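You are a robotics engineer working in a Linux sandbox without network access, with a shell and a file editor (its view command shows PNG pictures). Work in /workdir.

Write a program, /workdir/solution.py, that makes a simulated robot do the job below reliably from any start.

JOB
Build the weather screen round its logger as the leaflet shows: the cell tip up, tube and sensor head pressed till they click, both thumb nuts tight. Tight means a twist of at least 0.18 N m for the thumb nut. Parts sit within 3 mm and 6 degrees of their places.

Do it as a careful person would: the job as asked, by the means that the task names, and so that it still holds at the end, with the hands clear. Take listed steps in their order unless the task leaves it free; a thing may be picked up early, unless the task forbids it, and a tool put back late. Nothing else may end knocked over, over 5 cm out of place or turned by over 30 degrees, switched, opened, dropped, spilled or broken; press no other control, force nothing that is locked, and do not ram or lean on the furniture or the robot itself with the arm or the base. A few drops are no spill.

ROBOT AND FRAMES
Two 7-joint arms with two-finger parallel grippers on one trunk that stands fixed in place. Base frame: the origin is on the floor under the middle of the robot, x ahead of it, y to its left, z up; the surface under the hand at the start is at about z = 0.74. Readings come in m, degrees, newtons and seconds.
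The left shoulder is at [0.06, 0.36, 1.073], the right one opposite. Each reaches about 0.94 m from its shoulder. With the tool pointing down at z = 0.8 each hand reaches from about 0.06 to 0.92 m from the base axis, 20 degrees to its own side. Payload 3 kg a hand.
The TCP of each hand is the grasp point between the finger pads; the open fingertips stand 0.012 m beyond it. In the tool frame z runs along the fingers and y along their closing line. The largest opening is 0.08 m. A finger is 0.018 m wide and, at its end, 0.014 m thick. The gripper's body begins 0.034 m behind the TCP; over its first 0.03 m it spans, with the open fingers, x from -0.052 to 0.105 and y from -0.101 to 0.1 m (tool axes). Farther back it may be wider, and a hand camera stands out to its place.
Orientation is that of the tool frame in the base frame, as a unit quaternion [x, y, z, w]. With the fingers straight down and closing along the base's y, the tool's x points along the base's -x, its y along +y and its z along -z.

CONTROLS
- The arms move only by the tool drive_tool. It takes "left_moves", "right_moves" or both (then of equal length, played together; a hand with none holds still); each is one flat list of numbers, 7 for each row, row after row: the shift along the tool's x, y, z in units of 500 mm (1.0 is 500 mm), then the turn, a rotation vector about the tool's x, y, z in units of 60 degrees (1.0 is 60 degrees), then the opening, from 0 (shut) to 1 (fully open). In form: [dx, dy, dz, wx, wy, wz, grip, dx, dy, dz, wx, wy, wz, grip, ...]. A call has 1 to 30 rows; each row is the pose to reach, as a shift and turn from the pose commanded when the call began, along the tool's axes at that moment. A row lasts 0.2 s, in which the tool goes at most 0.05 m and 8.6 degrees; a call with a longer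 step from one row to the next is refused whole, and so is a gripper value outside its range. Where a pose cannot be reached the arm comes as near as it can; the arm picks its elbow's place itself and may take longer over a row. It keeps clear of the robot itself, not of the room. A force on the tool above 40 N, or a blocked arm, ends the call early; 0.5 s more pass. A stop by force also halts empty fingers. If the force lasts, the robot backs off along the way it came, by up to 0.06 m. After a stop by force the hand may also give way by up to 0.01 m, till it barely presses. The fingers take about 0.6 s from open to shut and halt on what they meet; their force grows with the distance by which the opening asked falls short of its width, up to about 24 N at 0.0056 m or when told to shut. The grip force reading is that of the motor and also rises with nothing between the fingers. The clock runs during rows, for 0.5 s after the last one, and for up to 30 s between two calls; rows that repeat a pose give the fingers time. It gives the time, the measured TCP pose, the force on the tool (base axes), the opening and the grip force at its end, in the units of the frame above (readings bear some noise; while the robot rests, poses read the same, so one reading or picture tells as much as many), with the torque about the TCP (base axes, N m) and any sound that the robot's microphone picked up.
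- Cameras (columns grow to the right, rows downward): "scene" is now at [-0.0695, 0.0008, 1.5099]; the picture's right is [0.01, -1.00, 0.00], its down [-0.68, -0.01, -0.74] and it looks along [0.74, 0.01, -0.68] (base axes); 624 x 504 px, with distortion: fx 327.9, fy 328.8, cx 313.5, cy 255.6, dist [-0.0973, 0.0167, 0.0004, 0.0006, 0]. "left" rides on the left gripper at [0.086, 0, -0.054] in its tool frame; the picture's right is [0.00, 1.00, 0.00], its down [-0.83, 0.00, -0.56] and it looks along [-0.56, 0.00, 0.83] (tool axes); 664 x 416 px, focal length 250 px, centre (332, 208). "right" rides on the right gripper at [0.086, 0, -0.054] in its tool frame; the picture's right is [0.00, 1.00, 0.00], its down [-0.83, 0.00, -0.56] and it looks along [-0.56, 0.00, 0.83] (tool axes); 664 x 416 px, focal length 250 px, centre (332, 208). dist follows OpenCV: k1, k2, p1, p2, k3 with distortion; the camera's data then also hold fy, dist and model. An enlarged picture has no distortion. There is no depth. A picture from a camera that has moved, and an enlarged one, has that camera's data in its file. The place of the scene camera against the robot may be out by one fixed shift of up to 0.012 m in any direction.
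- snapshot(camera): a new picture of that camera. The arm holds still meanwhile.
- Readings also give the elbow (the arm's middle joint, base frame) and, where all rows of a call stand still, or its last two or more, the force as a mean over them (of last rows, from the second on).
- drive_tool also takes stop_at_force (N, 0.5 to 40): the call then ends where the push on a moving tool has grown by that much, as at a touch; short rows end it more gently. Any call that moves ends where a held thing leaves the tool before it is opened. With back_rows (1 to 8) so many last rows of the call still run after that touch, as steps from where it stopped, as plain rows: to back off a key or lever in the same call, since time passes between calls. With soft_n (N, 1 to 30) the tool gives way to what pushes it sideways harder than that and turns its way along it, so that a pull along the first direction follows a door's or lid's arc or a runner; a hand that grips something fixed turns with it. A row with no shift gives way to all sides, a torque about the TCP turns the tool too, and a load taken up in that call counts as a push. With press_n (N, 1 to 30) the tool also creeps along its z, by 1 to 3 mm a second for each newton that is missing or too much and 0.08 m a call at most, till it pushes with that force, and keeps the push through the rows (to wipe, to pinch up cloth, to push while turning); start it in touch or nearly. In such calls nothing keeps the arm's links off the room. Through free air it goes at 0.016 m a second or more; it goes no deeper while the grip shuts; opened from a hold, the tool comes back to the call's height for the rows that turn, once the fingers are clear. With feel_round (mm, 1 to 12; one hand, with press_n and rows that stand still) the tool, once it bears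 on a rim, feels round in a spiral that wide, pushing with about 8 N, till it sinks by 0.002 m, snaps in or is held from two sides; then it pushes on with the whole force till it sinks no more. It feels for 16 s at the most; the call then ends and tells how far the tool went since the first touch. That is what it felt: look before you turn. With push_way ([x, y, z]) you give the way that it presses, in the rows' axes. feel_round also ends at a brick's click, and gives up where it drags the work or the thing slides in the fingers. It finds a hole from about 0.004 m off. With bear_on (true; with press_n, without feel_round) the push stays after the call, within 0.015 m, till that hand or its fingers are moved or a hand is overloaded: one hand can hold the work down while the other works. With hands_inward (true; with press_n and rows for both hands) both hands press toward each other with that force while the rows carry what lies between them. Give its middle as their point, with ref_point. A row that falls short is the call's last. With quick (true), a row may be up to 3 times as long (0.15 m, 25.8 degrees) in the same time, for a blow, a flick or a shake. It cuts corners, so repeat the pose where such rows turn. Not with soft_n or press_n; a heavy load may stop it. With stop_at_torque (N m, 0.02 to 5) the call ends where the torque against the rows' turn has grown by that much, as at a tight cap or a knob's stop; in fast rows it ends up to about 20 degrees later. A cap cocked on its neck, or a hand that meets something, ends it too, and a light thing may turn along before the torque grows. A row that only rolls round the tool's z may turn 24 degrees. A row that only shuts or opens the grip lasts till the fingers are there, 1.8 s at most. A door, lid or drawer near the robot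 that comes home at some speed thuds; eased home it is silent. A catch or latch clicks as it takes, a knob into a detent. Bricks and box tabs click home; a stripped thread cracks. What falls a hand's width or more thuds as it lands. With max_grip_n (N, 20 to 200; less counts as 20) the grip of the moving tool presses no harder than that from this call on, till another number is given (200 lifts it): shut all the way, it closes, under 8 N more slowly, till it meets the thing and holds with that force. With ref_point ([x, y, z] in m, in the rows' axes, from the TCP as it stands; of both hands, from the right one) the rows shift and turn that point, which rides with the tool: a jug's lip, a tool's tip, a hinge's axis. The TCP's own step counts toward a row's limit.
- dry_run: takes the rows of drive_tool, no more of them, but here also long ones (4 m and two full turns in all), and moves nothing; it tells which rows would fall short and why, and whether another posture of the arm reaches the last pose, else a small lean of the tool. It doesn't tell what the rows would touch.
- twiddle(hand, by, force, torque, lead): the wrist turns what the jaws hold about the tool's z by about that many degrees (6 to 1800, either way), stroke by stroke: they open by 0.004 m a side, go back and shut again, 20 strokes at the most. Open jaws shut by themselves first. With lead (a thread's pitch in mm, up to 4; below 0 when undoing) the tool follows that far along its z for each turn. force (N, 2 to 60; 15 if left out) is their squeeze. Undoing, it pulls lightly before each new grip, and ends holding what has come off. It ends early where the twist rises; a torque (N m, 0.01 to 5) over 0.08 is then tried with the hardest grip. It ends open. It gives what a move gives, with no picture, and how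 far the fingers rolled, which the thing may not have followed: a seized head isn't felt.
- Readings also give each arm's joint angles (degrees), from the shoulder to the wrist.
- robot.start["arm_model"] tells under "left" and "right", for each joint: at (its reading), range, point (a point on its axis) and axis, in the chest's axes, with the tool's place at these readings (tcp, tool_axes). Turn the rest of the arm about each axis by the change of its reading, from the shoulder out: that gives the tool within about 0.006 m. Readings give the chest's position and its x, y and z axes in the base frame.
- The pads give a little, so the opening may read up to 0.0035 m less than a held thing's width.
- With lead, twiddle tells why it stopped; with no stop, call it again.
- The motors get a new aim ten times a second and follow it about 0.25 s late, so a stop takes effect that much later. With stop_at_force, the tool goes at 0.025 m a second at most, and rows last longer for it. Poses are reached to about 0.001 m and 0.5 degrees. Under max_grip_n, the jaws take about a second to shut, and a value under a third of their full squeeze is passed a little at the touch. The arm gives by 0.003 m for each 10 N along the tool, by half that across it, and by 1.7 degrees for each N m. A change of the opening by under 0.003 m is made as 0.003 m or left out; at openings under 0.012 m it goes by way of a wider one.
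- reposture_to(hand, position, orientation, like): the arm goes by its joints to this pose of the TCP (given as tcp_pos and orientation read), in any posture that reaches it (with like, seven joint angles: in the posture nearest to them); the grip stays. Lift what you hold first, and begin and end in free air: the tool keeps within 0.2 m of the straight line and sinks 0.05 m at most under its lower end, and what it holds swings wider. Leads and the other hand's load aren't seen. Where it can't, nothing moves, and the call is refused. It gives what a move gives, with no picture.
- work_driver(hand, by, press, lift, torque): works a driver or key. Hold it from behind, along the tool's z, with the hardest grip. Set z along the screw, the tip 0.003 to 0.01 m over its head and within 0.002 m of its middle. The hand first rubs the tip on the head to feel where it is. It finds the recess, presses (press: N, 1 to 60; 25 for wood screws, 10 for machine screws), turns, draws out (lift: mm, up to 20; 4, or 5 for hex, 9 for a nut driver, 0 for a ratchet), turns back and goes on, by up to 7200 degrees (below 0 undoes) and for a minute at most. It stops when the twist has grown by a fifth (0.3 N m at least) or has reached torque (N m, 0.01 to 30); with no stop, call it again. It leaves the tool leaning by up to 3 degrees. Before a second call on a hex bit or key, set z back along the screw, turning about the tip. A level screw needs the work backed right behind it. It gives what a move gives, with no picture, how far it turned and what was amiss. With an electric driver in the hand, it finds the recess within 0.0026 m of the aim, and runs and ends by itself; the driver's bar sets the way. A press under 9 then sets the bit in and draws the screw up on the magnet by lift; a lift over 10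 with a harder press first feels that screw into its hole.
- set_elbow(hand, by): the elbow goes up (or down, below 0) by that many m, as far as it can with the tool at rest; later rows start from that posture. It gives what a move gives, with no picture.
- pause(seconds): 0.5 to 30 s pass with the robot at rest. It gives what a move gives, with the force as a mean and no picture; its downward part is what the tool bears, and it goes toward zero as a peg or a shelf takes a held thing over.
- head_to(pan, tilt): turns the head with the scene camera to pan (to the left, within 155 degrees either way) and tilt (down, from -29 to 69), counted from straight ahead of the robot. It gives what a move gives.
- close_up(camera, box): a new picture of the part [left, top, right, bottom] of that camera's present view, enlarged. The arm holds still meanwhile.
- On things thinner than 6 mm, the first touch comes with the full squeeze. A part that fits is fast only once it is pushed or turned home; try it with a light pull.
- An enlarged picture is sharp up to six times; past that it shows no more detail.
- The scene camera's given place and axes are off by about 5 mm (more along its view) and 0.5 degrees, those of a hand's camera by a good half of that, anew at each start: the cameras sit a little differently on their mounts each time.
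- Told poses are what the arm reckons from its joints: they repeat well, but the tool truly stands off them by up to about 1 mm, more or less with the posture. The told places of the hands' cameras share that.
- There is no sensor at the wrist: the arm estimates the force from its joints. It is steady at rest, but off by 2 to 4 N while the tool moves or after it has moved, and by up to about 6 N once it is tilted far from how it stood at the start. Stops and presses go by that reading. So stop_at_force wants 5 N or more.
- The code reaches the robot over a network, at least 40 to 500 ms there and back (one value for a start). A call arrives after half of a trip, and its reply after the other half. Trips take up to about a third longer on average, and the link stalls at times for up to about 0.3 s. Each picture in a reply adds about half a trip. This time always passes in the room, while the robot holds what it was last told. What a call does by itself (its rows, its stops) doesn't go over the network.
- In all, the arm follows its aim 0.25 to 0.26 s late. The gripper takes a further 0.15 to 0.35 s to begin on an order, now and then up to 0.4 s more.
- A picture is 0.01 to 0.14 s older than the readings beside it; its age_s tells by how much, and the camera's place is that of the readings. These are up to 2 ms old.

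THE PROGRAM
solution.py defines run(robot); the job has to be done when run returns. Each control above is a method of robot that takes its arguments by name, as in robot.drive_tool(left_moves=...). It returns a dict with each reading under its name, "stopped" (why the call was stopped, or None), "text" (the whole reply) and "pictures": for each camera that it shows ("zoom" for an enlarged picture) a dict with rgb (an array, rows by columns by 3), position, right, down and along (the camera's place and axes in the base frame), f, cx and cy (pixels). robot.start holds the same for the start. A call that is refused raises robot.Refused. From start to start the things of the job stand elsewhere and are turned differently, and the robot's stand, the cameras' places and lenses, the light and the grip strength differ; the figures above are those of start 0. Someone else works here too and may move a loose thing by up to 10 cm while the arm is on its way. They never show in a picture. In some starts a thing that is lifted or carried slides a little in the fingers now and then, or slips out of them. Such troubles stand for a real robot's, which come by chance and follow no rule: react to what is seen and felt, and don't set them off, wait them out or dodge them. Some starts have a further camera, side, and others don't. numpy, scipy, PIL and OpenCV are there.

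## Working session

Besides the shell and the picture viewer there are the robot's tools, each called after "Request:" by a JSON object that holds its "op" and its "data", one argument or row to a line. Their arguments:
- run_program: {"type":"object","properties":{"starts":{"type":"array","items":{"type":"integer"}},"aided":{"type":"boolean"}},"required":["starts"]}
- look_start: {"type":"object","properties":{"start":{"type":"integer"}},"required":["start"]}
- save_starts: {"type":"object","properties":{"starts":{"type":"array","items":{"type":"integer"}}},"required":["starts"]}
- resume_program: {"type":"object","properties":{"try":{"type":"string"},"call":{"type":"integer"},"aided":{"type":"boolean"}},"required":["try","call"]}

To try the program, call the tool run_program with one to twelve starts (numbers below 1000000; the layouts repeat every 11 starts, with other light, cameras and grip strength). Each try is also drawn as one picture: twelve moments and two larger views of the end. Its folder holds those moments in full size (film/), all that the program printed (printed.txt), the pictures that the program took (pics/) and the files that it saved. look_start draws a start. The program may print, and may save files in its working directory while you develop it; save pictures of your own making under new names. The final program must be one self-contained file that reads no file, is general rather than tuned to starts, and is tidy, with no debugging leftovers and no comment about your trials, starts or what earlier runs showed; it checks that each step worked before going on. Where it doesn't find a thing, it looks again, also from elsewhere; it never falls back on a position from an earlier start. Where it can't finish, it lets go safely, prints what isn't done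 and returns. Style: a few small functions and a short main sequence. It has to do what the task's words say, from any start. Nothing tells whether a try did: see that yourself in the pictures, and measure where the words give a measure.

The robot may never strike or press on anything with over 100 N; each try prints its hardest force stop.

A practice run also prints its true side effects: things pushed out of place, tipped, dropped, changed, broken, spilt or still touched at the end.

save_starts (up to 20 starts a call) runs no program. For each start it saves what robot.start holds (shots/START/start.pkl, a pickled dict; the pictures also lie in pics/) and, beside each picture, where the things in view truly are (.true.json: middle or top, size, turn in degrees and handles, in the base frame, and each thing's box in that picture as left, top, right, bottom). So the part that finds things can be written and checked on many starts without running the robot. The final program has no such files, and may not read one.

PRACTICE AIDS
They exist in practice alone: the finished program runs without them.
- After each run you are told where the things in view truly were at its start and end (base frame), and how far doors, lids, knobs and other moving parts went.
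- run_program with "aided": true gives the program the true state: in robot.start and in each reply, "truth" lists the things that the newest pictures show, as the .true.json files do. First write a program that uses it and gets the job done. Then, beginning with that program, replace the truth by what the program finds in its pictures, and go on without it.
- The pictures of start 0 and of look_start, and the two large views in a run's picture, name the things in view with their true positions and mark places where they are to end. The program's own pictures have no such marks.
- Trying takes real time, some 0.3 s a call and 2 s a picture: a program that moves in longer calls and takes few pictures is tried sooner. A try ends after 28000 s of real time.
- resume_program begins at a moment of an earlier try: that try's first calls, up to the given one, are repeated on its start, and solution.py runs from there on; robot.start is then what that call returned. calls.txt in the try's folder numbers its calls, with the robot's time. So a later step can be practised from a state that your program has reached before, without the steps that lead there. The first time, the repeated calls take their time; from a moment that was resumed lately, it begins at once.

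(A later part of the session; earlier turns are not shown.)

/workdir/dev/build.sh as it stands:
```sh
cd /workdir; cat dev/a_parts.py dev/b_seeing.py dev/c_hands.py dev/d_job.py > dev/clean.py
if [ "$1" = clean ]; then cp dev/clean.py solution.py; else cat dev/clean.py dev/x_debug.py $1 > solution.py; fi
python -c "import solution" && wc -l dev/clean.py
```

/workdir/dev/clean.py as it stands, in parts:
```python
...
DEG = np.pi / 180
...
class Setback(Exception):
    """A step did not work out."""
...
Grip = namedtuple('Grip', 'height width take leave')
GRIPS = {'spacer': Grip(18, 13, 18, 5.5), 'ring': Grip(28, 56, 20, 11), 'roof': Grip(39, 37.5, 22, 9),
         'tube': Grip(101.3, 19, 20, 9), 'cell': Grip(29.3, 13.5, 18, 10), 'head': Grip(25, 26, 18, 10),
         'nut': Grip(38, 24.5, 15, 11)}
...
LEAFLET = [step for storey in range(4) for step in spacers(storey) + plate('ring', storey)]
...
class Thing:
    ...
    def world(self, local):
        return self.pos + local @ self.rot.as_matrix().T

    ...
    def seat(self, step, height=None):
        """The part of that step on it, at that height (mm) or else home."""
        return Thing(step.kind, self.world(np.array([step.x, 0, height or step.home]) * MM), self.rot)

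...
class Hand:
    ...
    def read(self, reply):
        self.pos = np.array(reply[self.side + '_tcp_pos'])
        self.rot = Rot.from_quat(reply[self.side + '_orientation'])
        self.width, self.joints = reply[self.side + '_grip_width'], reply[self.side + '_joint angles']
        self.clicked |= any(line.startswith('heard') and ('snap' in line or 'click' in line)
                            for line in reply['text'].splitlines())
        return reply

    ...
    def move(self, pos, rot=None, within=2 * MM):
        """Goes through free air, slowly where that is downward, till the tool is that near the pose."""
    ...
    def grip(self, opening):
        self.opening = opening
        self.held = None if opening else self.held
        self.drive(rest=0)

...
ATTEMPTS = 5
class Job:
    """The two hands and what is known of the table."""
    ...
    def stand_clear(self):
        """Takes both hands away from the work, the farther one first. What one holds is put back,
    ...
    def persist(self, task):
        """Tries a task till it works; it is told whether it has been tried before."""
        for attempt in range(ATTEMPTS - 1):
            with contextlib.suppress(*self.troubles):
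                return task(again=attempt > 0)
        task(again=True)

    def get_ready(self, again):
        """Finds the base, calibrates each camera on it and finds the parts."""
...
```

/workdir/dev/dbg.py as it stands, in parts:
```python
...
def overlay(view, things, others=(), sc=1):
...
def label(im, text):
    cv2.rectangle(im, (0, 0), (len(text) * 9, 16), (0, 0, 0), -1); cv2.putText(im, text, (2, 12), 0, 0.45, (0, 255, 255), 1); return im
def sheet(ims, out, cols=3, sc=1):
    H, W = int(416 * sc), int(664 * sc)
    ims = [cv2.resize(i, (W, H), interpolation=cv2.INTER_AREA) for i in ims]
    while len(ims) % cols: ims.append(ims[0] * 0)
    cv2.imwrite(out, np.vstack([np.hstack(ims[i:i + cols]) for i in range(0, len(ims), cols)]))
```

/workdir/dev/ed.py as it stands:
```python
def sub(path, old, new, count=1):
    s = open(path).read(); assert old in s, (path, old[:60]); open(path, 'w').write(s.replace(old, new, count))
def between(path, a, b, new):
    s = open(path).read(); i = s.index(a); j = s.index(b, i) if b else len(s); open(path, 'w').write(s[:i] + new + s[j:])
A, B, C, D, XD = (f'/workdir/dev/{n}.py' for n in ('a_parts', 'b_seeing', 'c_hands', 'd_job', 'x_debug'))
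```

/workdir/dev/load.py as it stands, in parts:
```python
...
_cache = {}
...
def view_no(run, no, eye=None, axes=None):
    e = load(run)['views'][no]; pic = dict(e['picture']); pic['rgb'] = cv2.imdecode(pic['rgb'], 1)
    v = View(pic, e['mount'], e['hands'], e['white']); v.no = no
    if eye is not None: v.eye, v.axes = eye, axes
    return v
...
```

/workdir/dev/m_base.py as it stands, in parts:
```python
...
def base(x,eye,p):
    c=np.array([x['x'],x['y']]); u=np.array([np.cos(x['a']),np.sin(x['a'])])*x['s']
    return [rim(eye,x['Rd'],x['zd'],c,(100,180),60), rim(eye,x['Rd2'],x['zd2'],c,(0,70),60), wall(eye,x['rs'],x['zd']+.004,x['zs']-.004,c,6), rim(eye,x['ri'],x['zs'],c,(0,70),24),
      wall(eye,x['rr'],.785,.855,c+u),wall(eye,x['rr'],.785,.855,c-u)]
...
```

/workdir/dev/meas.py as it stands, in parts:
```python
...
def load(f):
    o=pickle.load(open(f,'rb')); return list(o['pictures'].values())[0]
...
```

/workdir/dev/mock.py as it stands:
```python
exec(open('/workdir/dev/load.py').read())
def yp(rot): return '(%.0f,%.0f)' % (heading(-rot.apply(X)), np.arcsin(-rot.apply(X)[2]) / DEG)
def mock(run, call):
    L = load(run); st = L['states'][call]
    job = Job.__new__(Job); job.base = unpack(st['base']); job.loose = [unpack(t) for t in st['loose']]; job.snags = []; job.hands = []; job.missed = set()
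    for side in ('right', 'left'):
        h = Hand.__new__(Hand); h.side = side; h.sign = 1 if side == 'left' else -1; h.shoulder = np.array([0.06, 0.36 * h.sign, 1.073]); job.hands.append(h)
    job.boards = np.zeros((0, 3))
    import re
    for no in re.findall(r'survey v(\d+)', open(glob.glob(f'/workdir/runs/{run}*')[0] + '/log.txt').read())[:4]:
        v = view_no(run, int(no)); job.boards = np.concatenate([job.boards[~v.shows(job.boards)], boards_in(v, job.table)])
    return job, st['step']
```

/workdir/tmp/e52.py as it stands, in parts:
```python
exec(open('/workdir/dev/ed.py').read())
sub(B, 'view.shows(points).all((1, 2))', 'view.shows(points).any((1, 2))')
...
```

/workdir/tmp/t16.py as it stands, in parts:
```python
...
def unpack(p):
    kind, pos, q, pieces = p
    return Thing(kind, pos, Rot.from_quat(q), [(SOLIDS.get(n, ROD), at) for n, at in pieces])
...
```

```bash
cd /workdir; sh dev/build.sh; cat > tmp/t26.py <<'E'
exec(open('/workdir/dev/mock.py').read())
ims = []
for d in sorted(glob.glob('/workdir/runs/05[024]_*')):
    run = os.path.basename(d); L = load(run)
    ks = [k for k, f in enumerate(L['fits']) if f['why'] == 'in_fingers' and f['thing'][0] == 'tube'][:4]
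    k = max(ks[2:], key=lambda k: L['fits'][k]['q']); f = L['fits'][k]; no = f['views'][0][0]
    pos, rot, _ = L['views'][no]['hands'][0]; t = unpack(f['thing']); s = unpack(L['fits'][ks[0]]['start'])
    top = lambda t: rot.inv().apply(t.world(0.094 * Z) - pos) * 1000
    pitch = lambda t: np.arcsin(-rot.inv().apply(t.axis)[0]) / DEG
    print(run, 'expected top', top(s), 'seen', top(t), 'pitch %.1f -> %.1f' % (pitch(s), pitch(t)))
    if len(ims) < 12 and (pitch(s) > 20 or len(ims) % 3 == 2): ims.append(label(overlay(view_no(run, no + 1), [], sc=1)[0:208, 166:498].copy(), run + ' %.0f' % pitch(s)))
    _cache.clear()
sheet(ims, '/workdir/tmp/a.png', 3, 0.75)
E
python tmp/t26.py
```

```text
1263 dev/clean.py
050_start105 expected top [ 5.4 -0.1  5.2] seen [5.5 0.5 4.6] pitch 40.6 -> 40.0
050_start106 expected top [1.9 0.5 7.7] seen [1.7 0.6 7.3] pitch 15.6 -> 15.3
050_start107 expected top [ 2.6 -0.2  7. ] seen [ 2.7 -0.2  6.8] pitch 15.6 -> 15.3
050_start108 expected top [ 2.4 -0.4  7.1] seen [ 2.8 -0.   7.1] pitch 15.4 -> 15.4
050_start109 expected top [ 2.  -0.1  6.7] seen [2.  0.3 7.2] pitch 15.5 -> 15.1
050_start110 expected top [ 1.9 -0.2  6.6] seen [1.7 0.2 6.3] pitch 15.7 -> 15.6
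050_start111 expected top [1.9 0.  6.7] seen [ 2.1 -0.6  6.7] pitch 15.1 -> 14.8
050_start112 expected top [1.9 0.  7. ] seen [ 2.6 -0.2  6.3] pitch 15.2 -> 14.6
050_start113 expected top [2.1 0.6 7.1] seen [1.8 0.1 7.2] pitch 15.7 -> 15.8
050_start114 expected top [3.5 0.6 7.1] seen [ 3.4 -0.3  7. ] pitch 25.5 -> 25.3
050_start115 expected top [ 2.1 -0.2  6.7] seen [2.8 0.1 6.3] pitch 15.6 -> 14.8
050_start116 expected top [ 5.2 -0.1  6.4] seen [ 8.4 -0.1  5.4] pitch 41.7 -> 40.0
052_start121 expected top [2.5 0.5 6.7] seen [ 2.5 -1.1  6.2] pitch 15.2 -> 14.9
052_start129 expected top [2.8 0.3 7.4] seen [3.3 0.6 7.2] pitch 15.5 -> 15.1
052_start130 expected top [ 1.7 -0.2  7.1] seen [1.8 0.4 6.7] pitch 15.3 -> 14.9
052_start131 expected top [ 1.6 -0.1  7.5] seen [1.5 0.2 7.5] pitch 15.3 -> 15.0
052_start132 expected top [2.1 0.1 6.6] seen [ 2.8 -0.3  6.1] pitch 15.6 -> 15.2
052_start133 expected top [2.  0.1 6.8] seen [2.1 0.7 6.8] pitch 15.9 -> 15.4
052_start134 expected top [ 1.8 -0.   6.7] seen [ 1.7 -0.3  6.2] pitch 15.1 -> 15.4
052_start135 expected top [2.5 0.3 7.2] seen [2.2 0.1 7. ] pitch 15.2 -> 15.2
052_start136 expected top [3.2 0.3 6.8] seen [3.4 0.2 6.7] pitch 25.5 -> 25.2
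052_start137 expected top [ 2.5 -1.   6.9] seen [2.9 0.7 6.2] pitch 15.7 -> 15.5
052_start138 expected top [4.7 0.  5.6] seen [ 5.3 -0.2  4.9] pitch 40.9 -> 40.1
052_start139 expected top [ 2.5 -0.   6.1] seen [2.8 0.  5.7] pitch 15.4 -> 15.2
054_start147 expected top [4.8 0.  6.8] seen [ 6.6 -0.1  5.2] pitch 34.9 -> 33.3
```

View /workdir/tmp/a.png

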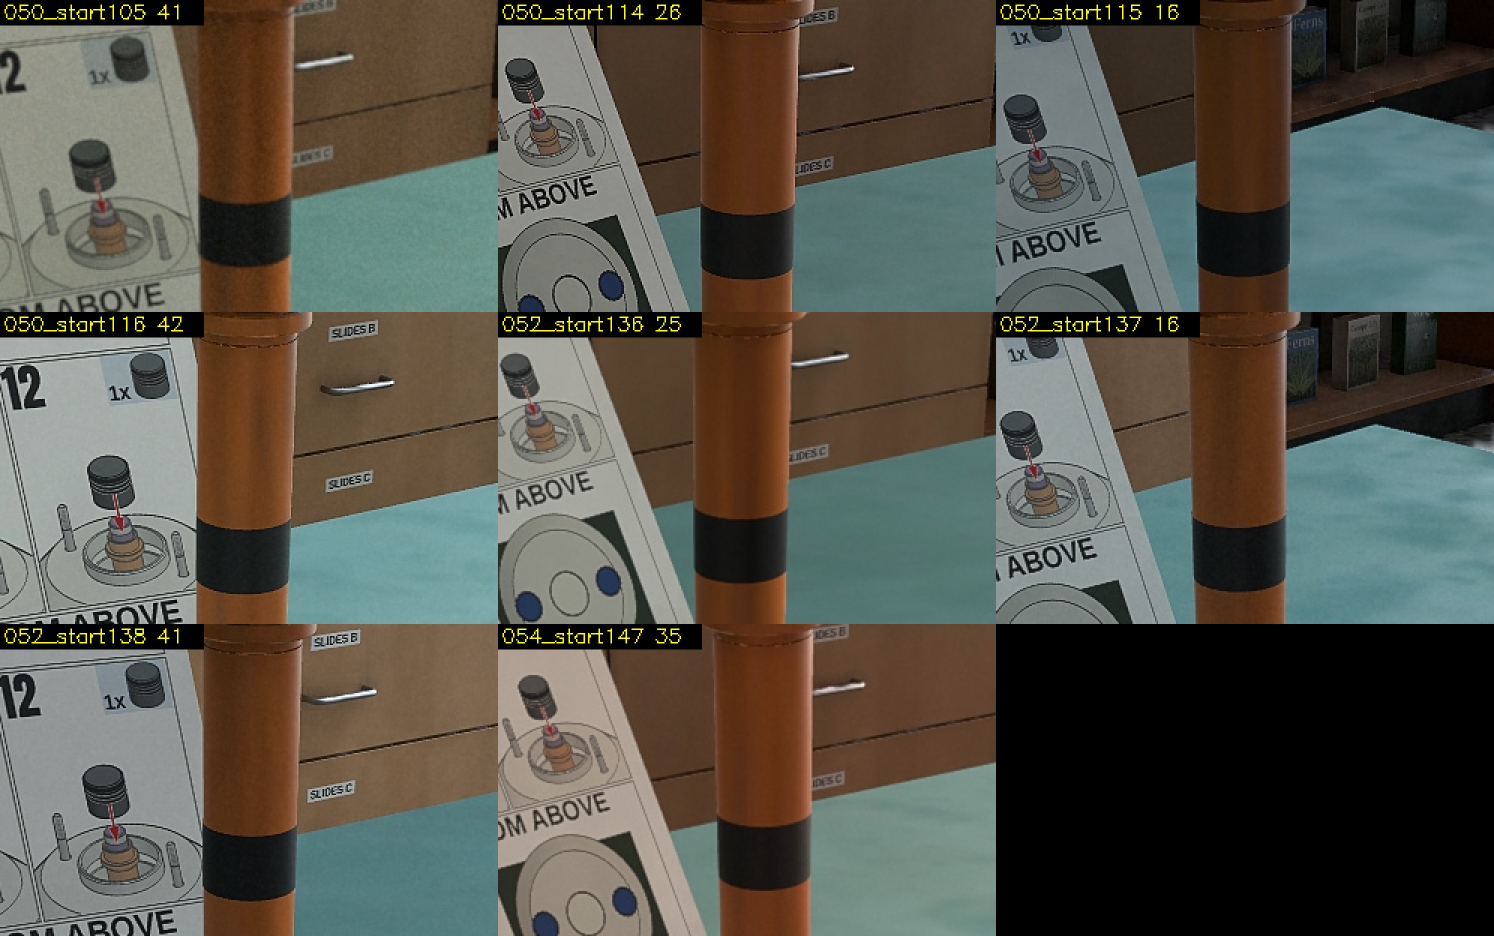

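```bash
cd /workdir; grep -H -A1 "left the tool" runs/*/log.txt | sed "s/F \[.*stopped in/ /; s/the held thing.*//; s/runs\///; s/log.txt//" | grep -v "^--" | paste - - | awk '{$1=$1};1' | sed 's/ [0-9_a-z]*\/- [0-9.]* SETBACK//' | cut -c1-140
```

```text
016_start35/: 563.0 #412 right [ 659.1 -378.6 926.4] w 0.0 row 10 (right hand): the spacer slipped out of the fingers call 412
016_start37/: 309.8 #215 left [877. 329.6 927. ] w 13.9 row 5 (left hand): the ring slipped out of the fingers call 215
016_start38/: 228.2 #157 left [656.8 167.4 927.5] w 0.0 row 4 (left hand): the ring slipped out of the fingers call 157
016_start42/: 168.0 #104 left [622.2 131.6 928.5] w 45.6 row 5 (left hand): the ring slipped out of the fingers call 104
016_start42/: 729.1 #480 right [ 826.9 -395.7 817.4] w 0.0 row 4 (right hand): the nut slipped out of the fingers call 480
020_start44/: 563.9 #396 right [ 612.6 -325.9 802.4] w 0.0 row 1 (right hand): 020_start44/- 571.3 fit163 v[110, 111] locate q=0.57 base [76
020_start44/: 713.4 #496 left [670.9 379.9 783.4] w 0.0 row 5 (left hand): the ring slipped out of the fingers call 496
020_start49/: 148.7 #102 left [742.8 -10.9 878.8] w 2.4 row 7 (left hand): the ring slipped out of the fingers call 102
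020_start49/: 273.3 #187 left [672.2 339.6 920.1] w 41.8 row 3 (left hand): the ring slipped out of the fingers call 187
020_start49/: 313.9 #213 left [673.8 340.1 927.3] w 0.0 row 5 (left hand): the ring slipped out of the fingers call 213
020_start50/: 336.4 #216 right [ 605.1 -208.2 1030.2] w 79.9 row 1 (left hand): 020_start50/- 344.1 fit69 v[50, 51] locate q=0.36 base [788.
020_start53/: 253.0 #150 left [670.2 172.4 920.7] w 2.0 row 3 (left hand): the ring slipped out of the fingers call 150
020_start53/: 637.4 #376 right [ 661.5 -406.8 908.7] w 0.0 row 3 (right hand): the spacer slipped out of the fingers call 376
020_start54/: 151.8 #104 left [646.2 150.9 800.5] w 45.5 row 4 (left hand): the ring slipped out of the fingers call 104
020_start55/: 133.0 #90 left [818.4 161.2 800. ] w 40.7 row 4 (left hand): the ring slipped out of the fingers call 90
024_start55/: 429.2 #298 right [ 878.1 -410.9 880.2] w 0.0 row 4 (right hand): the tube slipped out of the fingers call 298
034_start57/: 309.5 #173 right [ 696.3 -158.8 922.5] w 0.0 row 4 (right hand): the spacer slipped out of the fingers call 173
034_start62/: 562.2 #391 right [ 859. -217.1 940.8] w 0.0 row 5 (right hand): the roof slipped out of the fingers call 391
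034_start63/: 653.9 #445 right [ 891.2 -393.6 817.5] w 0.0 row 4 (right hand): the nut slipped out of the fingers call 445
034_start66/: 473.6 #273 left [670.8 380.5 805.6] w 0.0 row 1 (left hand): the ring slipped out of the fingers call 273
034_start66/: 565.4 #320 right [ 878.8 -410.8 880.1] w 0.0 row 4 (right hand): the tube slipped out of the fingers call 320
034_start66/: 809.5 #460 right [ 805.1 -225.6 941.2] w 0.0 row 5 (right hand): the roof slipped out of the fingers call 460
039_start76/: 700.9 #471 right [ 899. -368.3 817.9] w 0.0 row 4 (right hand): the nut slipped out of the fingers call 471
044_start84/: 373.4 #219 left [688. 368.9 798.3] w 29.5 row 4 (left hand): the ring slipped out of the fingers call 220
044_start86/: 322.1 #212 left [708.8 147.5 924.7] w 0.0 row 5 (left hand): the ring slipped out of the fingers call 212
044_start86/: 463.4 #297 left [848.8 377.9 798.8] w 46.2 row 4 (left hand): the ring slipped out of the fingers call 298
044_start92/: 372.8 #212 left [878.1 330.8 798.8] w 36.7 row 4 (left hand): the ring slipped out of the fingers call 213
045_start61/: 670.0 #193 left [665.3 337.2 911.6] w 21.0 row 3 (left hand): the ring slipped out of the fingers call 193
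045_start66/: 857.3 #259 right [ 805.5 -226.2 809.6] w 27.2 row 4 (right hand): the roof slipped out of the fingers call 260
054_start147/: 331.9 #211 left [808.6 154.7 925.1] w 0.0 row 5 (left hand): the ring slipped out of the fingers call 211
054_start147/: 803.7 #470 right [ 843.4 -359.5 815.8] w 0.0 row 4 (right hand): the nut slipped out of the fingers call 470
```

```bash
cd /workdir; python - <<'E'
exec(open('/workdir/dev/ed.py').read())
sub(A, "Grip(101.3, 19, 20, 9)", "Grip(101.8, 19, 20, 9)")
E
cat > dev/r7.py <<'E'
def _run(robot):
    job = Job(robot); job.get_ready(False)
    rng = np.random.default_rng(int(abs(job.base.pos[0]) * 1e7))
    fetch = job.fetch; first = [False]
    def dropping(step):
        hand, rot = fetch(step)
        if not first[0]: return hand, rot
        first[0] = False; mode = rng.choice(3, p=[0.5, 0.35, 0.15]); goal = job.base.seat(step, 156 + GRIPS[step.kind].height).pos
        if mode: hand.move(hand.pos + (goal - hand.pos) * Z)
        if mode == 2: hand.move(hand.pos + (goal - hand.pos) * rng.uniform(0.1, 0.5))
        hand.grip(hand.width + 0.01); robot.pause(seconds=2)
        raise Setback(f'DROP {step.kind} {mode}')
    job.fetch = dropping
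    global ATTEMPTS; ATTEMPTS = 3
    for k in 12, 13, 14, 18:
        first[0] = k != 12 or rng.uniform() < 0.5
        try: job.persist(partial(job.do, job.fit, LEAFLET[k])); print('ok', LEAFLET[k].kind, end='; ')
        except Setback as e:
            print('FAILED', LEAFLET[k].kind, end='; '); job.stand_clear(); job.missed.clear()
            if k == 12: break
    job.stand_clear()
E
sh dev/build.sh dev/r7.py
```

```text
1263 dev/clean.py
```

Request:
{"op": "run_program", "data": {
  "starts": [140,141,142,143,144,145,146,147]
}}

```text
start 140: the program ran to its end; ended at 2544 s after 966 calls; force stops 1, the hardest at 40 N; side effects: none; picture: runs/056_start140/film.png
truly, at the start (base frame, m): screen base middle [0.743, -0.029, 0.808], turned -89.0 degrees; louvre ring middle [0.645, 0.143, 0.752], turned -78.0 degrees; louvre ring middle [0.689, 0.347, 0.752], turned -91.0 degrees; louvre ring middle [0.839, 0.16, 0.752], turned -90.0 degrees; louvre ring middle [0.912, 0.32, 0.752], turned -80.0 degrees; screen roof middle [0.818, -0.226, 0.759], turned -60.0 degrees; spacer middle [0.627, -0.169, 0.757], turned -91.0 degrees; spacer middle [0.626, -0.219, 0.757], turned -91.0 degrees; spacer middle [0.626, -0.269, 0.757], turned -91.0 degrees; spacer middle [0.626, -0.319, 0.757], turned -91.0 degrees; spacer middle [0.625, -0.369, 0.757], turned -91.0 degrees; spacer middle [0.677, -0.17, 0.757], turned -91.0 degrees; spacer middle [0.676, -0.22, 0.757], turned -91.0 degrees; spacer middle [0.676, -0.27, 0.757], turned -91.0 degrees; spacer middle [0.676, -0.32, 0.757], turned -91.0 degrees; spacer middle [0.675, -0.37, 0.757], turned -91.0 degrees
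truly, at the end (base frame, m): screen base middle [0.743, -0.029, 0.808], turned -89.0 degrees; louvre ring middle [0.645, 0.143, 0.752], turned -78.0 degrees; louvre ring middle [0.689, 0.347, 0.752], turned -91.0 degrees; louvre ring middle [0.839, 0.16, 0.752], turned -90.0 degrees; louvre ring middle [0.912, 0.32, 0.752], turned -80.0 degrees; screen roof middle [0.821, -0.225, 0.759], turned -59.0 degrees; spacer middle [0.627, -0.169, 0.757], turned -91.0 degrees; spacer middle [0.626, -0.219, 0.757], turned -91.0 degrees; spacer middle [0.626, -0.269, 0.757], turned -91.0 degrees; spacer middle [0.626, -0.319, 0.757], turned -91.0 degrees; spacer middle [0.625, -0.369, 0.757], turned -91.0 degrees; spacer middle [0.677, -0.17, 0.757], turned -91.0 degrees; spacer middle [0.676, -0.22, 0.757], turned -91.0 degrees; spacer middle [0.676, -0.27, 0.757], turned -91.0 degrees; spacer middle [0.676, -0.32, 0.757], turned -91.0 degrees; spacer middle [0.675, -0.37, 0.757], turned -91.0 degrees
ok tube; FAILED cell; FAILED head; FAILED nut; cpu 632 ['SETBACK DROP cell 2 call 76', 'SETBACK no cell was found within reach call 201', 'SETBACK the cell would not stand call 342', 'SETBACK DROP head 2 call 355', 'SETBACK the head did not go on call 471', 'SETBACK no head was found within reach call 591', 'SETBACK no nut was found within reach call 735', 'SETBACK no nut was found within reach call 848', 'SETBACK no nut was found within reach call 964']

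start 141: the program ran to its end; ended at 634 s after 285 calls; force stops 0; side effects: none; picture: runs/056_start141/film.png
truly, at the start (base frame, m): screen base middle [0.754, -0.026, 0.808], turned -102.0 degrees; louvre ring middle [0.671, 0.172, 0.752], turned -92.0 degrees; louvre ring middle [0.656, 0.35, 0.752], turned -105.0 degrees; louvre ring middle [0.839, 0.171, 0.752], turned -69.0 degrees; louvre ring middle [0.85, 0.378, 0.752], turned -101.0 degrees; screen roof middle [0.913, -0.172, 0.759], turned -89.0 degrees; spacer middle [0.646, -0.201, 0.757], turned -100.0 degrees; spacer middle [0.638, -0.25, 0.757], turned -100.0 degrees; spacer middle [0.629, -0.299, 0.757], turned -100.0 degrees; spacer middle [0.621, -0.349, 0.757], turned -100.0 degrees; spacer middle [0.613, -0.398, 0.757], turned -100.0 degrees; spacer middle [0.695, -0.209, 0.757], turned -100.0 degrees; spacer middle [0.687, -0.258, 0.757], turned -100.0 degrees; spacer middle [0.679, -0.308, 0.757], turned -100.0 degrees; spacer middle [0.67, -0.357, 0.757], turned -100.0 degrees; spacer middle [0.662, -0.406, 0.757], turned -100.0 degrees
truly, at the end (base frame, m): screen base middle [0.754, -0.026, 0.808], turned -102.0 degrees; louvre ring middle [0.671, 0.172, 0.752], turned -92.0 degrees; louvre ring middle [0.656, 0.35, 0.752], turned -105.0 degrees; louvre ring middle [0.839, 0.171, 0.752], turned -69.0 degrees; louvre ring middle [0.85, 0.378, 0.752], turned -101.0 degrees; screen roof middle [0.913, -0.172, 0.759], turned -89.0 degrees; spacer middle [0.646, -0.201, 0.757], turned -100.0 degrees; spacer middle [0.638, -0.25, 0.757], turned -100.0 degrees; spacer middle [0.629, -0.299, 0.757], turned -100.0 degrees; spacer middle [0.621, -0.349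, 0.757], turned -100.0 degrees; spacer middle [0.613, -0.398, 0.757], turned -100.0 degrees; spacer middle [0.695, -0.209, 0.757], turned -100.0 degrees; spacer middle [0.687, -0.258, 0.757], turned -100.0 degrees; spacer middle [0.679, -0.308, 0.757], turned -100.0 degrees; spacer middle [0.67, -0.357, 0.757], turned -100.0 degrees; spacer middle [0.662, -0.406, 0.757], turned -100.0 degrees
ok tube; ok cell; ok head; ok nut; cpu 150 ['SETBACK DROP tube 0 call 53', 'SETBACK DROP cell 0 call 104', 'SETBACK DROP head 0 call 151', 'SETBACK the nut slipped out of the fingers call 204', 'SETBACK DROP nut 0 call 242']

start 142: the program ran to its end; ended at 655 s after 316 calls; force stops 0; side effects: none; picture: runs/056_start142/film.png
truly, at the start (base frame, m): screen base middle [0.742, -0.019, 0.808], turned -92.0 degrees; louvre ring middle [0.647, 0.152, 0.752], turned -85.0 degrees; louvre ring middle [0.668, 0.37, 0.752], turned -120.0 degrees; louvre ring middle [0.828, 0.156, 0.752], turned -74.0 degrees; louvre ring middle [0.855, 0.376, 0.752], turned -91.0 degrees; screen roof middle [0.88, -0.247, 0.759], turned -100.0 degrees; spacer middle [0.658, -0.186, 0.757], turned -98.0 degrees; spacer middle [0.651, -0.235, 0.757], turned -98.0 degrees; spacer middle [0.644, -0.285, 0.757], turned -98.0 degrees; spacer middle [0.637, -0.334, 0.757], turned -98.0 degrees; spacer middle [0.63, -0.384, 0.757], turned -98.0 degrees; spacer middle [0.707, -0.193, 0.757], turned -98.0 degrees; spacer middle [0.7, -0.242, 0.757], turned -98.0 degrees; spacer middle [0.693, -0.292, 0.757], turned -98.0 degrees; spacer middle [0.686, -0.341, 0.757], turned -98.0 degrees; spacer middle [0.679, -0.391, 0.757], turned -98.0 degrees
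truly, at the end (base frame, m): screen base middle [0.743, -0.019, 0.808], turned -92.0 degrees; louvre ring middle [0.647, 0.152, 0.752], turned -85.0 degrees; louvre ring middle [0.668, 0.37, 0.752], turned -120.0 degrees; louvre ring middle [0.828, 0.156, 0.752], turned -74.0 degrees; louvre ring middle [0.855, 0.376, 0.752], turned -91.0 degrees; screen roof middle [0.88, -0.247, 0.759], turned -100.0 degrees; spacer middle [0.658, -0.186, 0.757], turned -98.0 degrees; spacer middle [0.651, -0.235, 0.757], turned -98.0 degrees; spacer middle [0.644, -0.285, 0.757], turned -98.0 degrees; spacer middle [0.637, -0.334, 0.757], turned -98.0 degrees; spacer middle [0.63, -0.384, 0.757], turned -98.0 degrees; spacer middle [0.707, -0.193, 0.757], turned -98.0 degrees; spacer middle [0.7, -0.242, 0.757], turned -98.0 degrees; spacer middle [0.693, -0.292, 0.757], turned -98.0 degrees; spacer middle [0.686, -0.341, 0.757], turned -98.0 degrees; spacer middle [0.679, -0.391, 0.757], turned -98.0 degrees
ok tube; ok cell; ok head; ok nut; cpu 134 ['SETBACK DROP tube 0 call 53', 'SETBACK DROP cell 2 call 105', 'SETBACK DROP head 1 call 196', 'SETBACK DROP nut 1 call 269']

start 143: the program ran to its end; ended at 702 s after 338 calls; force stops 0; side effects: none; picture: runs/056_start143/film.png
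truly, at the start (base frame, m): screen base middle [0.764, -0.023, 0.808], turned -74.0 degrees; louvre ring middle [0.648, 0.175, 0.752], turned -85.0 degrees; louvre ring middle [0.671, 0.38, 0.752], turned -109.0 degrees; louvre ring middle [0.82, 0.162, 0.752], turned -72.0 degrees; louvre ring middle [0.86, 0.354, 0.752], turned -105.0 degrees; screen roof middle [0.806, -0.226, 0.759], turned -79.0 degrees; spacer middle [0.603, -0.176, 0.757], turned -87.0 degrees; spacer middle [0.606, -0.226, 0.757], turned -87.0 degrees; spacer middle [0.61, -0.276, 0.757], turned -87.0 degrees; spacer middle [0.613, -0.326, 0.757], turned -87.0 degrees; spacer middle [0.616, -0.375, 0.757], turned -87.0 degrees; spacer middle [0.653, -0.173, 0.757], turned -87.0 degrees; spacer middle [0.656, -0.223, 0.757], turned -87.0 degrees; spacer middle [0.659, -0.273, 0.757], turned -87.0 degrees; spacer middle [0.662, -0.323, 0.757], turned -87.0 degrees; spacer middle [0.665, -0.372, 0.757], turned -87.0 degrees
truly, at the end (base frame, m): screen base middle [0.764, -0.023, 0.808], turned -74.0 degrees; louvre ring middle [0.648, 0.175, 0.752], turned -85.0 degrees; louvre ring middle [0.671, 0.38, 0.752], turned -109.0 degrees; louvre ring middle [0.82, 0.162, 0.752], turned -72.0 degrees; louvre ring middle [0.86, 0.354, 0.752], turned -105.0 degrees; screen roof middle [0.806, -0.226, 0.759], turned -79.0 degrees; spacer middle [0.603, -0.176, 0.757], turned -87.0 degrees; spacer middle [0.606, -0.226, 0.757], turned -87.0 degrees; spacer middle [0.61, -0.276, 0.757], turned -87.0 degrees; spacer middle [0.613, -0.326, 0.757], turned -87.0 degrees; spacer middle [0.616, -0.375, 0.757], turned -87.0 degrees; spacer middle [0.653, -0.173, 0.757], turned -87.0 degrees; spacer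 middle [0.656, -0.223, 0.757], turned -87.0 degrees; spacer middle [0.659, -0.273, 0.757], turned -87.0 degrees; spacer middle [0.662, -0.323, 0.757], turned -87.0 degrees; spacer middle [0.665, -0.372, 0.757], turned -87.0 degrees
ok tube; ok cell; ok head; ok nut; cpu 152 ['SETBACK DROP tube 0 call 54', 'SETBACK DROP cell 1 call 105', 'SETBACK the cell did not stay where it was seen call 174', 'SETBACK DROP head 1 call 245', 'SETBACK DROP nut 0 call 293']

start 144: the program ran to its end; ended at 401 s after 212 calls; force stops 0; side effects: none; picture: runs/056_start144/film.png
truly, at the start (base frame, m): screen base middle [0.779, -0.007, 0.808], turned -94.0 degrees; louvre ring middle [0.675, 0.17, 0.752], turned -82.0 degrees; louvre ring middle [0.659, 0.364, 0.752], turned -94.0 degrees; louvre ring middle [0.866, 0.174, 0.752], turned -73.0 degrees; louvre ring middle [0.826, 0.351, 0.752], turned -78.0 degrees; screen roof middle [0.807, -0.198, 0.759], turned -79.0 degrees; spacer middle [0.634, -0.134, 0.757], turned -94.0 degrees; spacer middle [0.63, -0.184, 0.757], turned -94.0 degrees; spacer middle [0.626, -0.234, 0.757], turned -94.0 degrees; spacer middle [0.622, -0.283, 0.757], turned -94.0 degrees; spacer middle [0.618, -0.333, 0.757], turned -94.0 degrees; spacer middle [0.683, -0.138, 0.757], turned -94.0 degrees; spacer middle [0.68, -0.188, 0.757], turned -94.0 degrees; spacer middle [0.676, -0.237, 0.757], turned -94.0 degrees; spacer middle [0.672, -0.287, 0.757], turned -94.0 degrees; spacer middle [0.668, -0.337, 0.757], turned -94.0 degrees
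truly, at the end (base frame, m): screen base middle [0.779, -0.007, 0.808], turned -94.0 degrees; louvre ring middle [0.675, 0.17, 0.752], turned -82.0 degrees; louvre ring middle [0.659, 0.364, 0.752], turned -94.0 degrees; louvre ring middle [0.866, 0.174, 0.752], turned -73.0 degrees; louvre ring middle [0.826, 0.351, 0.752], turned -78.0 degrees; screen roof middle [0.807, -0.198, 0.759], turned -79.0 degrees; spacer middle [0.634, -0.134, 0.757], turned -94.0 degrees; spacer middle [0.63, -0.184, 0.757], turned -94.0 degrees; spacer middle [0.626, -0.234, 0.757], turned -94.0 degrees; spacer middle [0.622, -0.283, 0.757], turned -94.0 degrees; spacer middle [0.618, -0.333, 0.757], turned -94.0 degrees; spacer middle [0.683, -0.138, 0.757], turned -94.0 degrees; spacer middle [0.68, -0.188, 0.757], turned -94.0 degrees; spacer middle [0.676, -0.237, 0.757], turned -94.0 degrees; spacer middle [0.672, -0.287, 0.757], turned -94.0 degrees; spacer middle [0.668, -0.337, 0.757], turned -94.0 degrees
ok tube; ok cell; ok head; ok nut; cpu 75 ['SETBACK DROP cell 1 call 75', 'SETBACK DROP head 0 call 121', 'SETBACK DROP nut 0 call 171']

start 145: the program ran to its end; ended at 387 s after 215 calls; force stops 0; side effects: none; picture: runs/056_start145/film.png
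truly, at the start (base frame, m): screen base middle [0.745, -0.024, 0.808], turned -98.0 degrees; louvre ring middle [0.665, 0.161, 0.752], turned -89.0 degrees; louvre ring middle [0.677, 0.346, 0.752], turned -97.0 degrees; louvre ring middle [0.896, 0.171, 0.752], turned -69.0 degrees; louvre ring middle [0.854, 0.384, 0.752], turned -101.0 degrees; screen roof middle [0.85, -0.205, 0.759], turned -106.0 degrees; spacer middle [0.603, -0.189, 0.757], turned -89.0 degrees; spacer middle [0.604, -0.239, 0.757], turned -89.0 degrees; spacer middle [0.605, -0.289, 0.757], turned -89.0 degrees; spacer middle [0.606, -0.339, 0.757], turned -89.0 degrees; spacer middle [0.607, -0.389, 0.757], turned -89.0 degrees; spacer middle [0.653, -0.188, 0.757], turned -89.0 degrees; spacer middle [0.654, -0.238, 0.757], turned -89.0 degrees; spacer middle [0.655, -0.288, 0.757], turned -89.0 degrees; spacer middle [0.656, -0.338, 0.757], turned -89.0 degrees; spacer middle [0.657, -0.388, 0.757], turned -89.0 degrees
truly, at the end (base frame, m): screen base middle [0.745, -0.023, 0.808], turned -98.0 degrees; louvre ring middle [0.665, 0.161, 0.752], turned -89.0 degrees; louvre ring middle [0.677, 0.346, 0.752], turned -97.0 degrees; louvre ring middle [0.896, 0.171, 0.752], turned -69.0 degrees; louvre ring middle [0.854, 0.384, 0.752], turned -101.0 degrees; screen roof middle [0.85, -0.205, 0.759], turned -106.0 degrees; spacer middle [0.603, -0.189, 0.757], turned -89.0 degrees; spacer middle [0.604, -0.239, 0.757], turned -89.0 degrees; spacer middle [0.605, -0.289, 0.757], turned -89.0 degrees; spacer middle [0.606, -0.339, 0.757], turned -89.0 degrees; spacer middle [0.607, -0.389, 0.757], turned -89.0 degrees; spacer middle [0.653, -0.188, 0.757], turned -89.0 degrees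; spacer middle [0.654, -0.238, 0.757], turned -89.0 degrees; spacer middle [0.655, -0.288, 0.757], turned -89.0 degrees; spacer middle [0.656, -0.338, 0.757], turned -89.0 degrees; spacer middle [0.657, -0.388, 0.757], turned -89.0 degrees
ok tube; ok cell; ok head; ok nut; cpu 80 ['SETBACK DROP cell 0 call 76', 'SETBACK DROP head 0 call 123', 'SETBACK DROP nut 0 call 172']

start 146: the program ran to its end; ended at 458 s after 226 calls; force stops 2, the hardest at 49 N; side effects: none; picture: runs/056_start146/film.png
truly, at the start (base frame, m): screen base middle [0.77, -0.018, 0.808], turned -96.0 degrees; louvre ring middle [0.649, 0.16, 0.752], turned -82.0 degrees; louvre ring middle [0.669, 0.332, 0.752], turned -102.0 degrees; louvre ring middle [0.839, 0.166, 0.752], turned -78.0 degrees; louvre ring middle [0.856, 0.367, 0.752], turned -94.0 degrees; screen roof middle [0.848, -0.204, 0.759], turned -90.0 degrees; spacer middle [0.643, -0.163, 0.757], turned -100.0 degrees; spacer middle [0.634, -0.212, 0.757], turned -100.0 degrees; spacer middle [0.625, -0.262, 0.757], turned -100.0 degrees; spacer middle [0.616, -0.311, 0.757], turned -100.0 degrees; spacer middle [0.607, -0.36, 0.757], turned -100.0 degrees; spacer middle [0.693, -0.172, 0.757], turned -100.0 degrees; spacer middle [0.684, -0.221, 0.757], turned -100.0 degrees; spacer middle [0.675, -0.271, 0.757], turned -100.0 degrees; spacer middle [0.666, -0.32, 0.757], turned -100.0 degrees; spacer middle [0.657, -0.369, 0.757], turned -100.0 degrees
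truly, at the end (base frame, m): screen base middle [0.77, -0.018, 0.808], turned -97.0 degrees; louvre ring middle [0.649, 0.16, 0.752], turned -82.0 degrees; louvre ring middle [0.669, 0.332, 0.752], turned -102.0 degrees; louvre ring middle [0.839, 0.166, 0.752], turned -78.0 degrees; louvre ring middle [0.856, 0.367, 0.752], turned -94.0 degrees; screen roof middle [0.848, -0.204, 0.759], turned -90.0 degrees; spacer middle [0.643, -0.163, 0.757], turned -100.0 degrees; spacer middle [0.634, -0.212, 0.757], turned -100.0 degrees; spacer middle [0.625, -0.262, 0.757], turned -100.0 degrees; spacer middle [0.616, -0.311, 0.757], turned -100.0 degrees; spacer middle [0.607, -0.36, 0.757], turned -100.0 degrees; spacer middle [0.693, -0.172, 0.757], turned -100.0 degrees; spacer middle [0.684, -0.221, 0.757], turned -100.0 degrees; spacer middle [0.675, -0.271, 0.757], turned -100.0 degrees; spacer middle [0.666, -0.32, 0.757], turned -100.0 degrees; spacer middle [0.657, -0.369, 0.757], turned -100.0 degrees
ok tube; FAILED cell; ok head; ok nut; cpu 102 ['SETBACK DROP cell 0 call 74', 'SETBACK the right hand did not get where it was sent call 100', 'SETBACK the right hand did not get where it was sent call 124', 'SETBACK DROP head 1 call 137', 'SETBACK DROP nut 1 call 185']

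start 147: the program ran to its end; ended at 396 s after 212 calls; force stops 0; side effects: none; picture: runs/056_start147/film.png
truly, at the start (base frame, m): screen base middle [0.744, -0.013, 0.808], turned -79.0 degrees; louvre ring middle [0.648, 0.179, 0.752], turned -88.0 degrees; louvre ring middle [0.669, 0.364, 0.752], turned -122.0 degrees; louvre ring middle [0.835, 0.158, 0.752], turned -89.0 degrees; louvre ring middle [0.878, 0.33, 0.752], turned -103.0 degrees; screen roof middle [0.846, -0.205, 0.759], turned -105.0 degrees; spacer middle [0.625, -0.188, 0.757], turned -85.0 degrees; spacer middle [0.629, -0.238, 0.757], turned -85.0 degrees; spacer middle [0.634, -0.288, 0.757], turned -85.0 degrees; spacer middle [0.638, -0.338, 0.757], turned -85.0 degrees; spacer middle [0.643, -0.387, 0.757], turned -85.0 degrees; spacer middle [0.675, -0.184, 0.757], turned -85.0 degrees; spacer middle [0.679, -0.234, 0.757], turned -85.0 degrees; spacer middle [0.684, -0.283, 0.757], turned -85.0 degrees; spacer middle [0.688, -0.333, 0.757], turned -85.0 degrees; spacer middle [0.693, -0.383, 0.757], turned -85.0 degrees
truly, at the end (base frame, m): screen base middle [0.744, -0.012, 0.808], turned -79.0 degrees; louvre ring middle [0.648, 0.179, 0.752], turned -88.0 degrees; louvre ring middle [0.669, 0.364, 0.752], turned -122.0 degrees; louvre ring middle [0.835, 0.158, 0.752], turned -89.0 degrees; louvre ring middle [0.878, 0.33, 0.752], turned -103.0 degrees; screen roof middle [0.846, -0.205, 0.759], turned -105.0 degrees; spacer middle [0.625, -0.188, 0.757], turned -85.0 degrees; spacer middle [0.629, -0.238, 0.757], turned -85.0 degrees; spacer middle [0.634, -0.288, 0.757], turned -85.0 degrees; spacer middle [0.638, -0.338, 0.757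], turned -85.0 degrees; spacer middle [0.643, -0.387, 0.757], turned -85.0 degrees; spacer middle [0.675, -0.184, 0.757], turned -85.0 degrees; spacer middle [0.679, -0.234, 0.757], turned -85.0 degrees; spacer middle [0.684, -0.283, 0.757], turned -85.0 degrees; spacer middle [0.688, -0.333, 0.757], turned -85.0 degrees; spacer middle [0.693, -0.383, 0.757], turned -85.0 degrees
ok tube; ok cell; ok head; ok nut; cpu 84 ['SETBACK DROP cell 0 call 74', 'SETBACK DROP head 1 call 122', 'SETBACK DROP nut 1 call 173']
```

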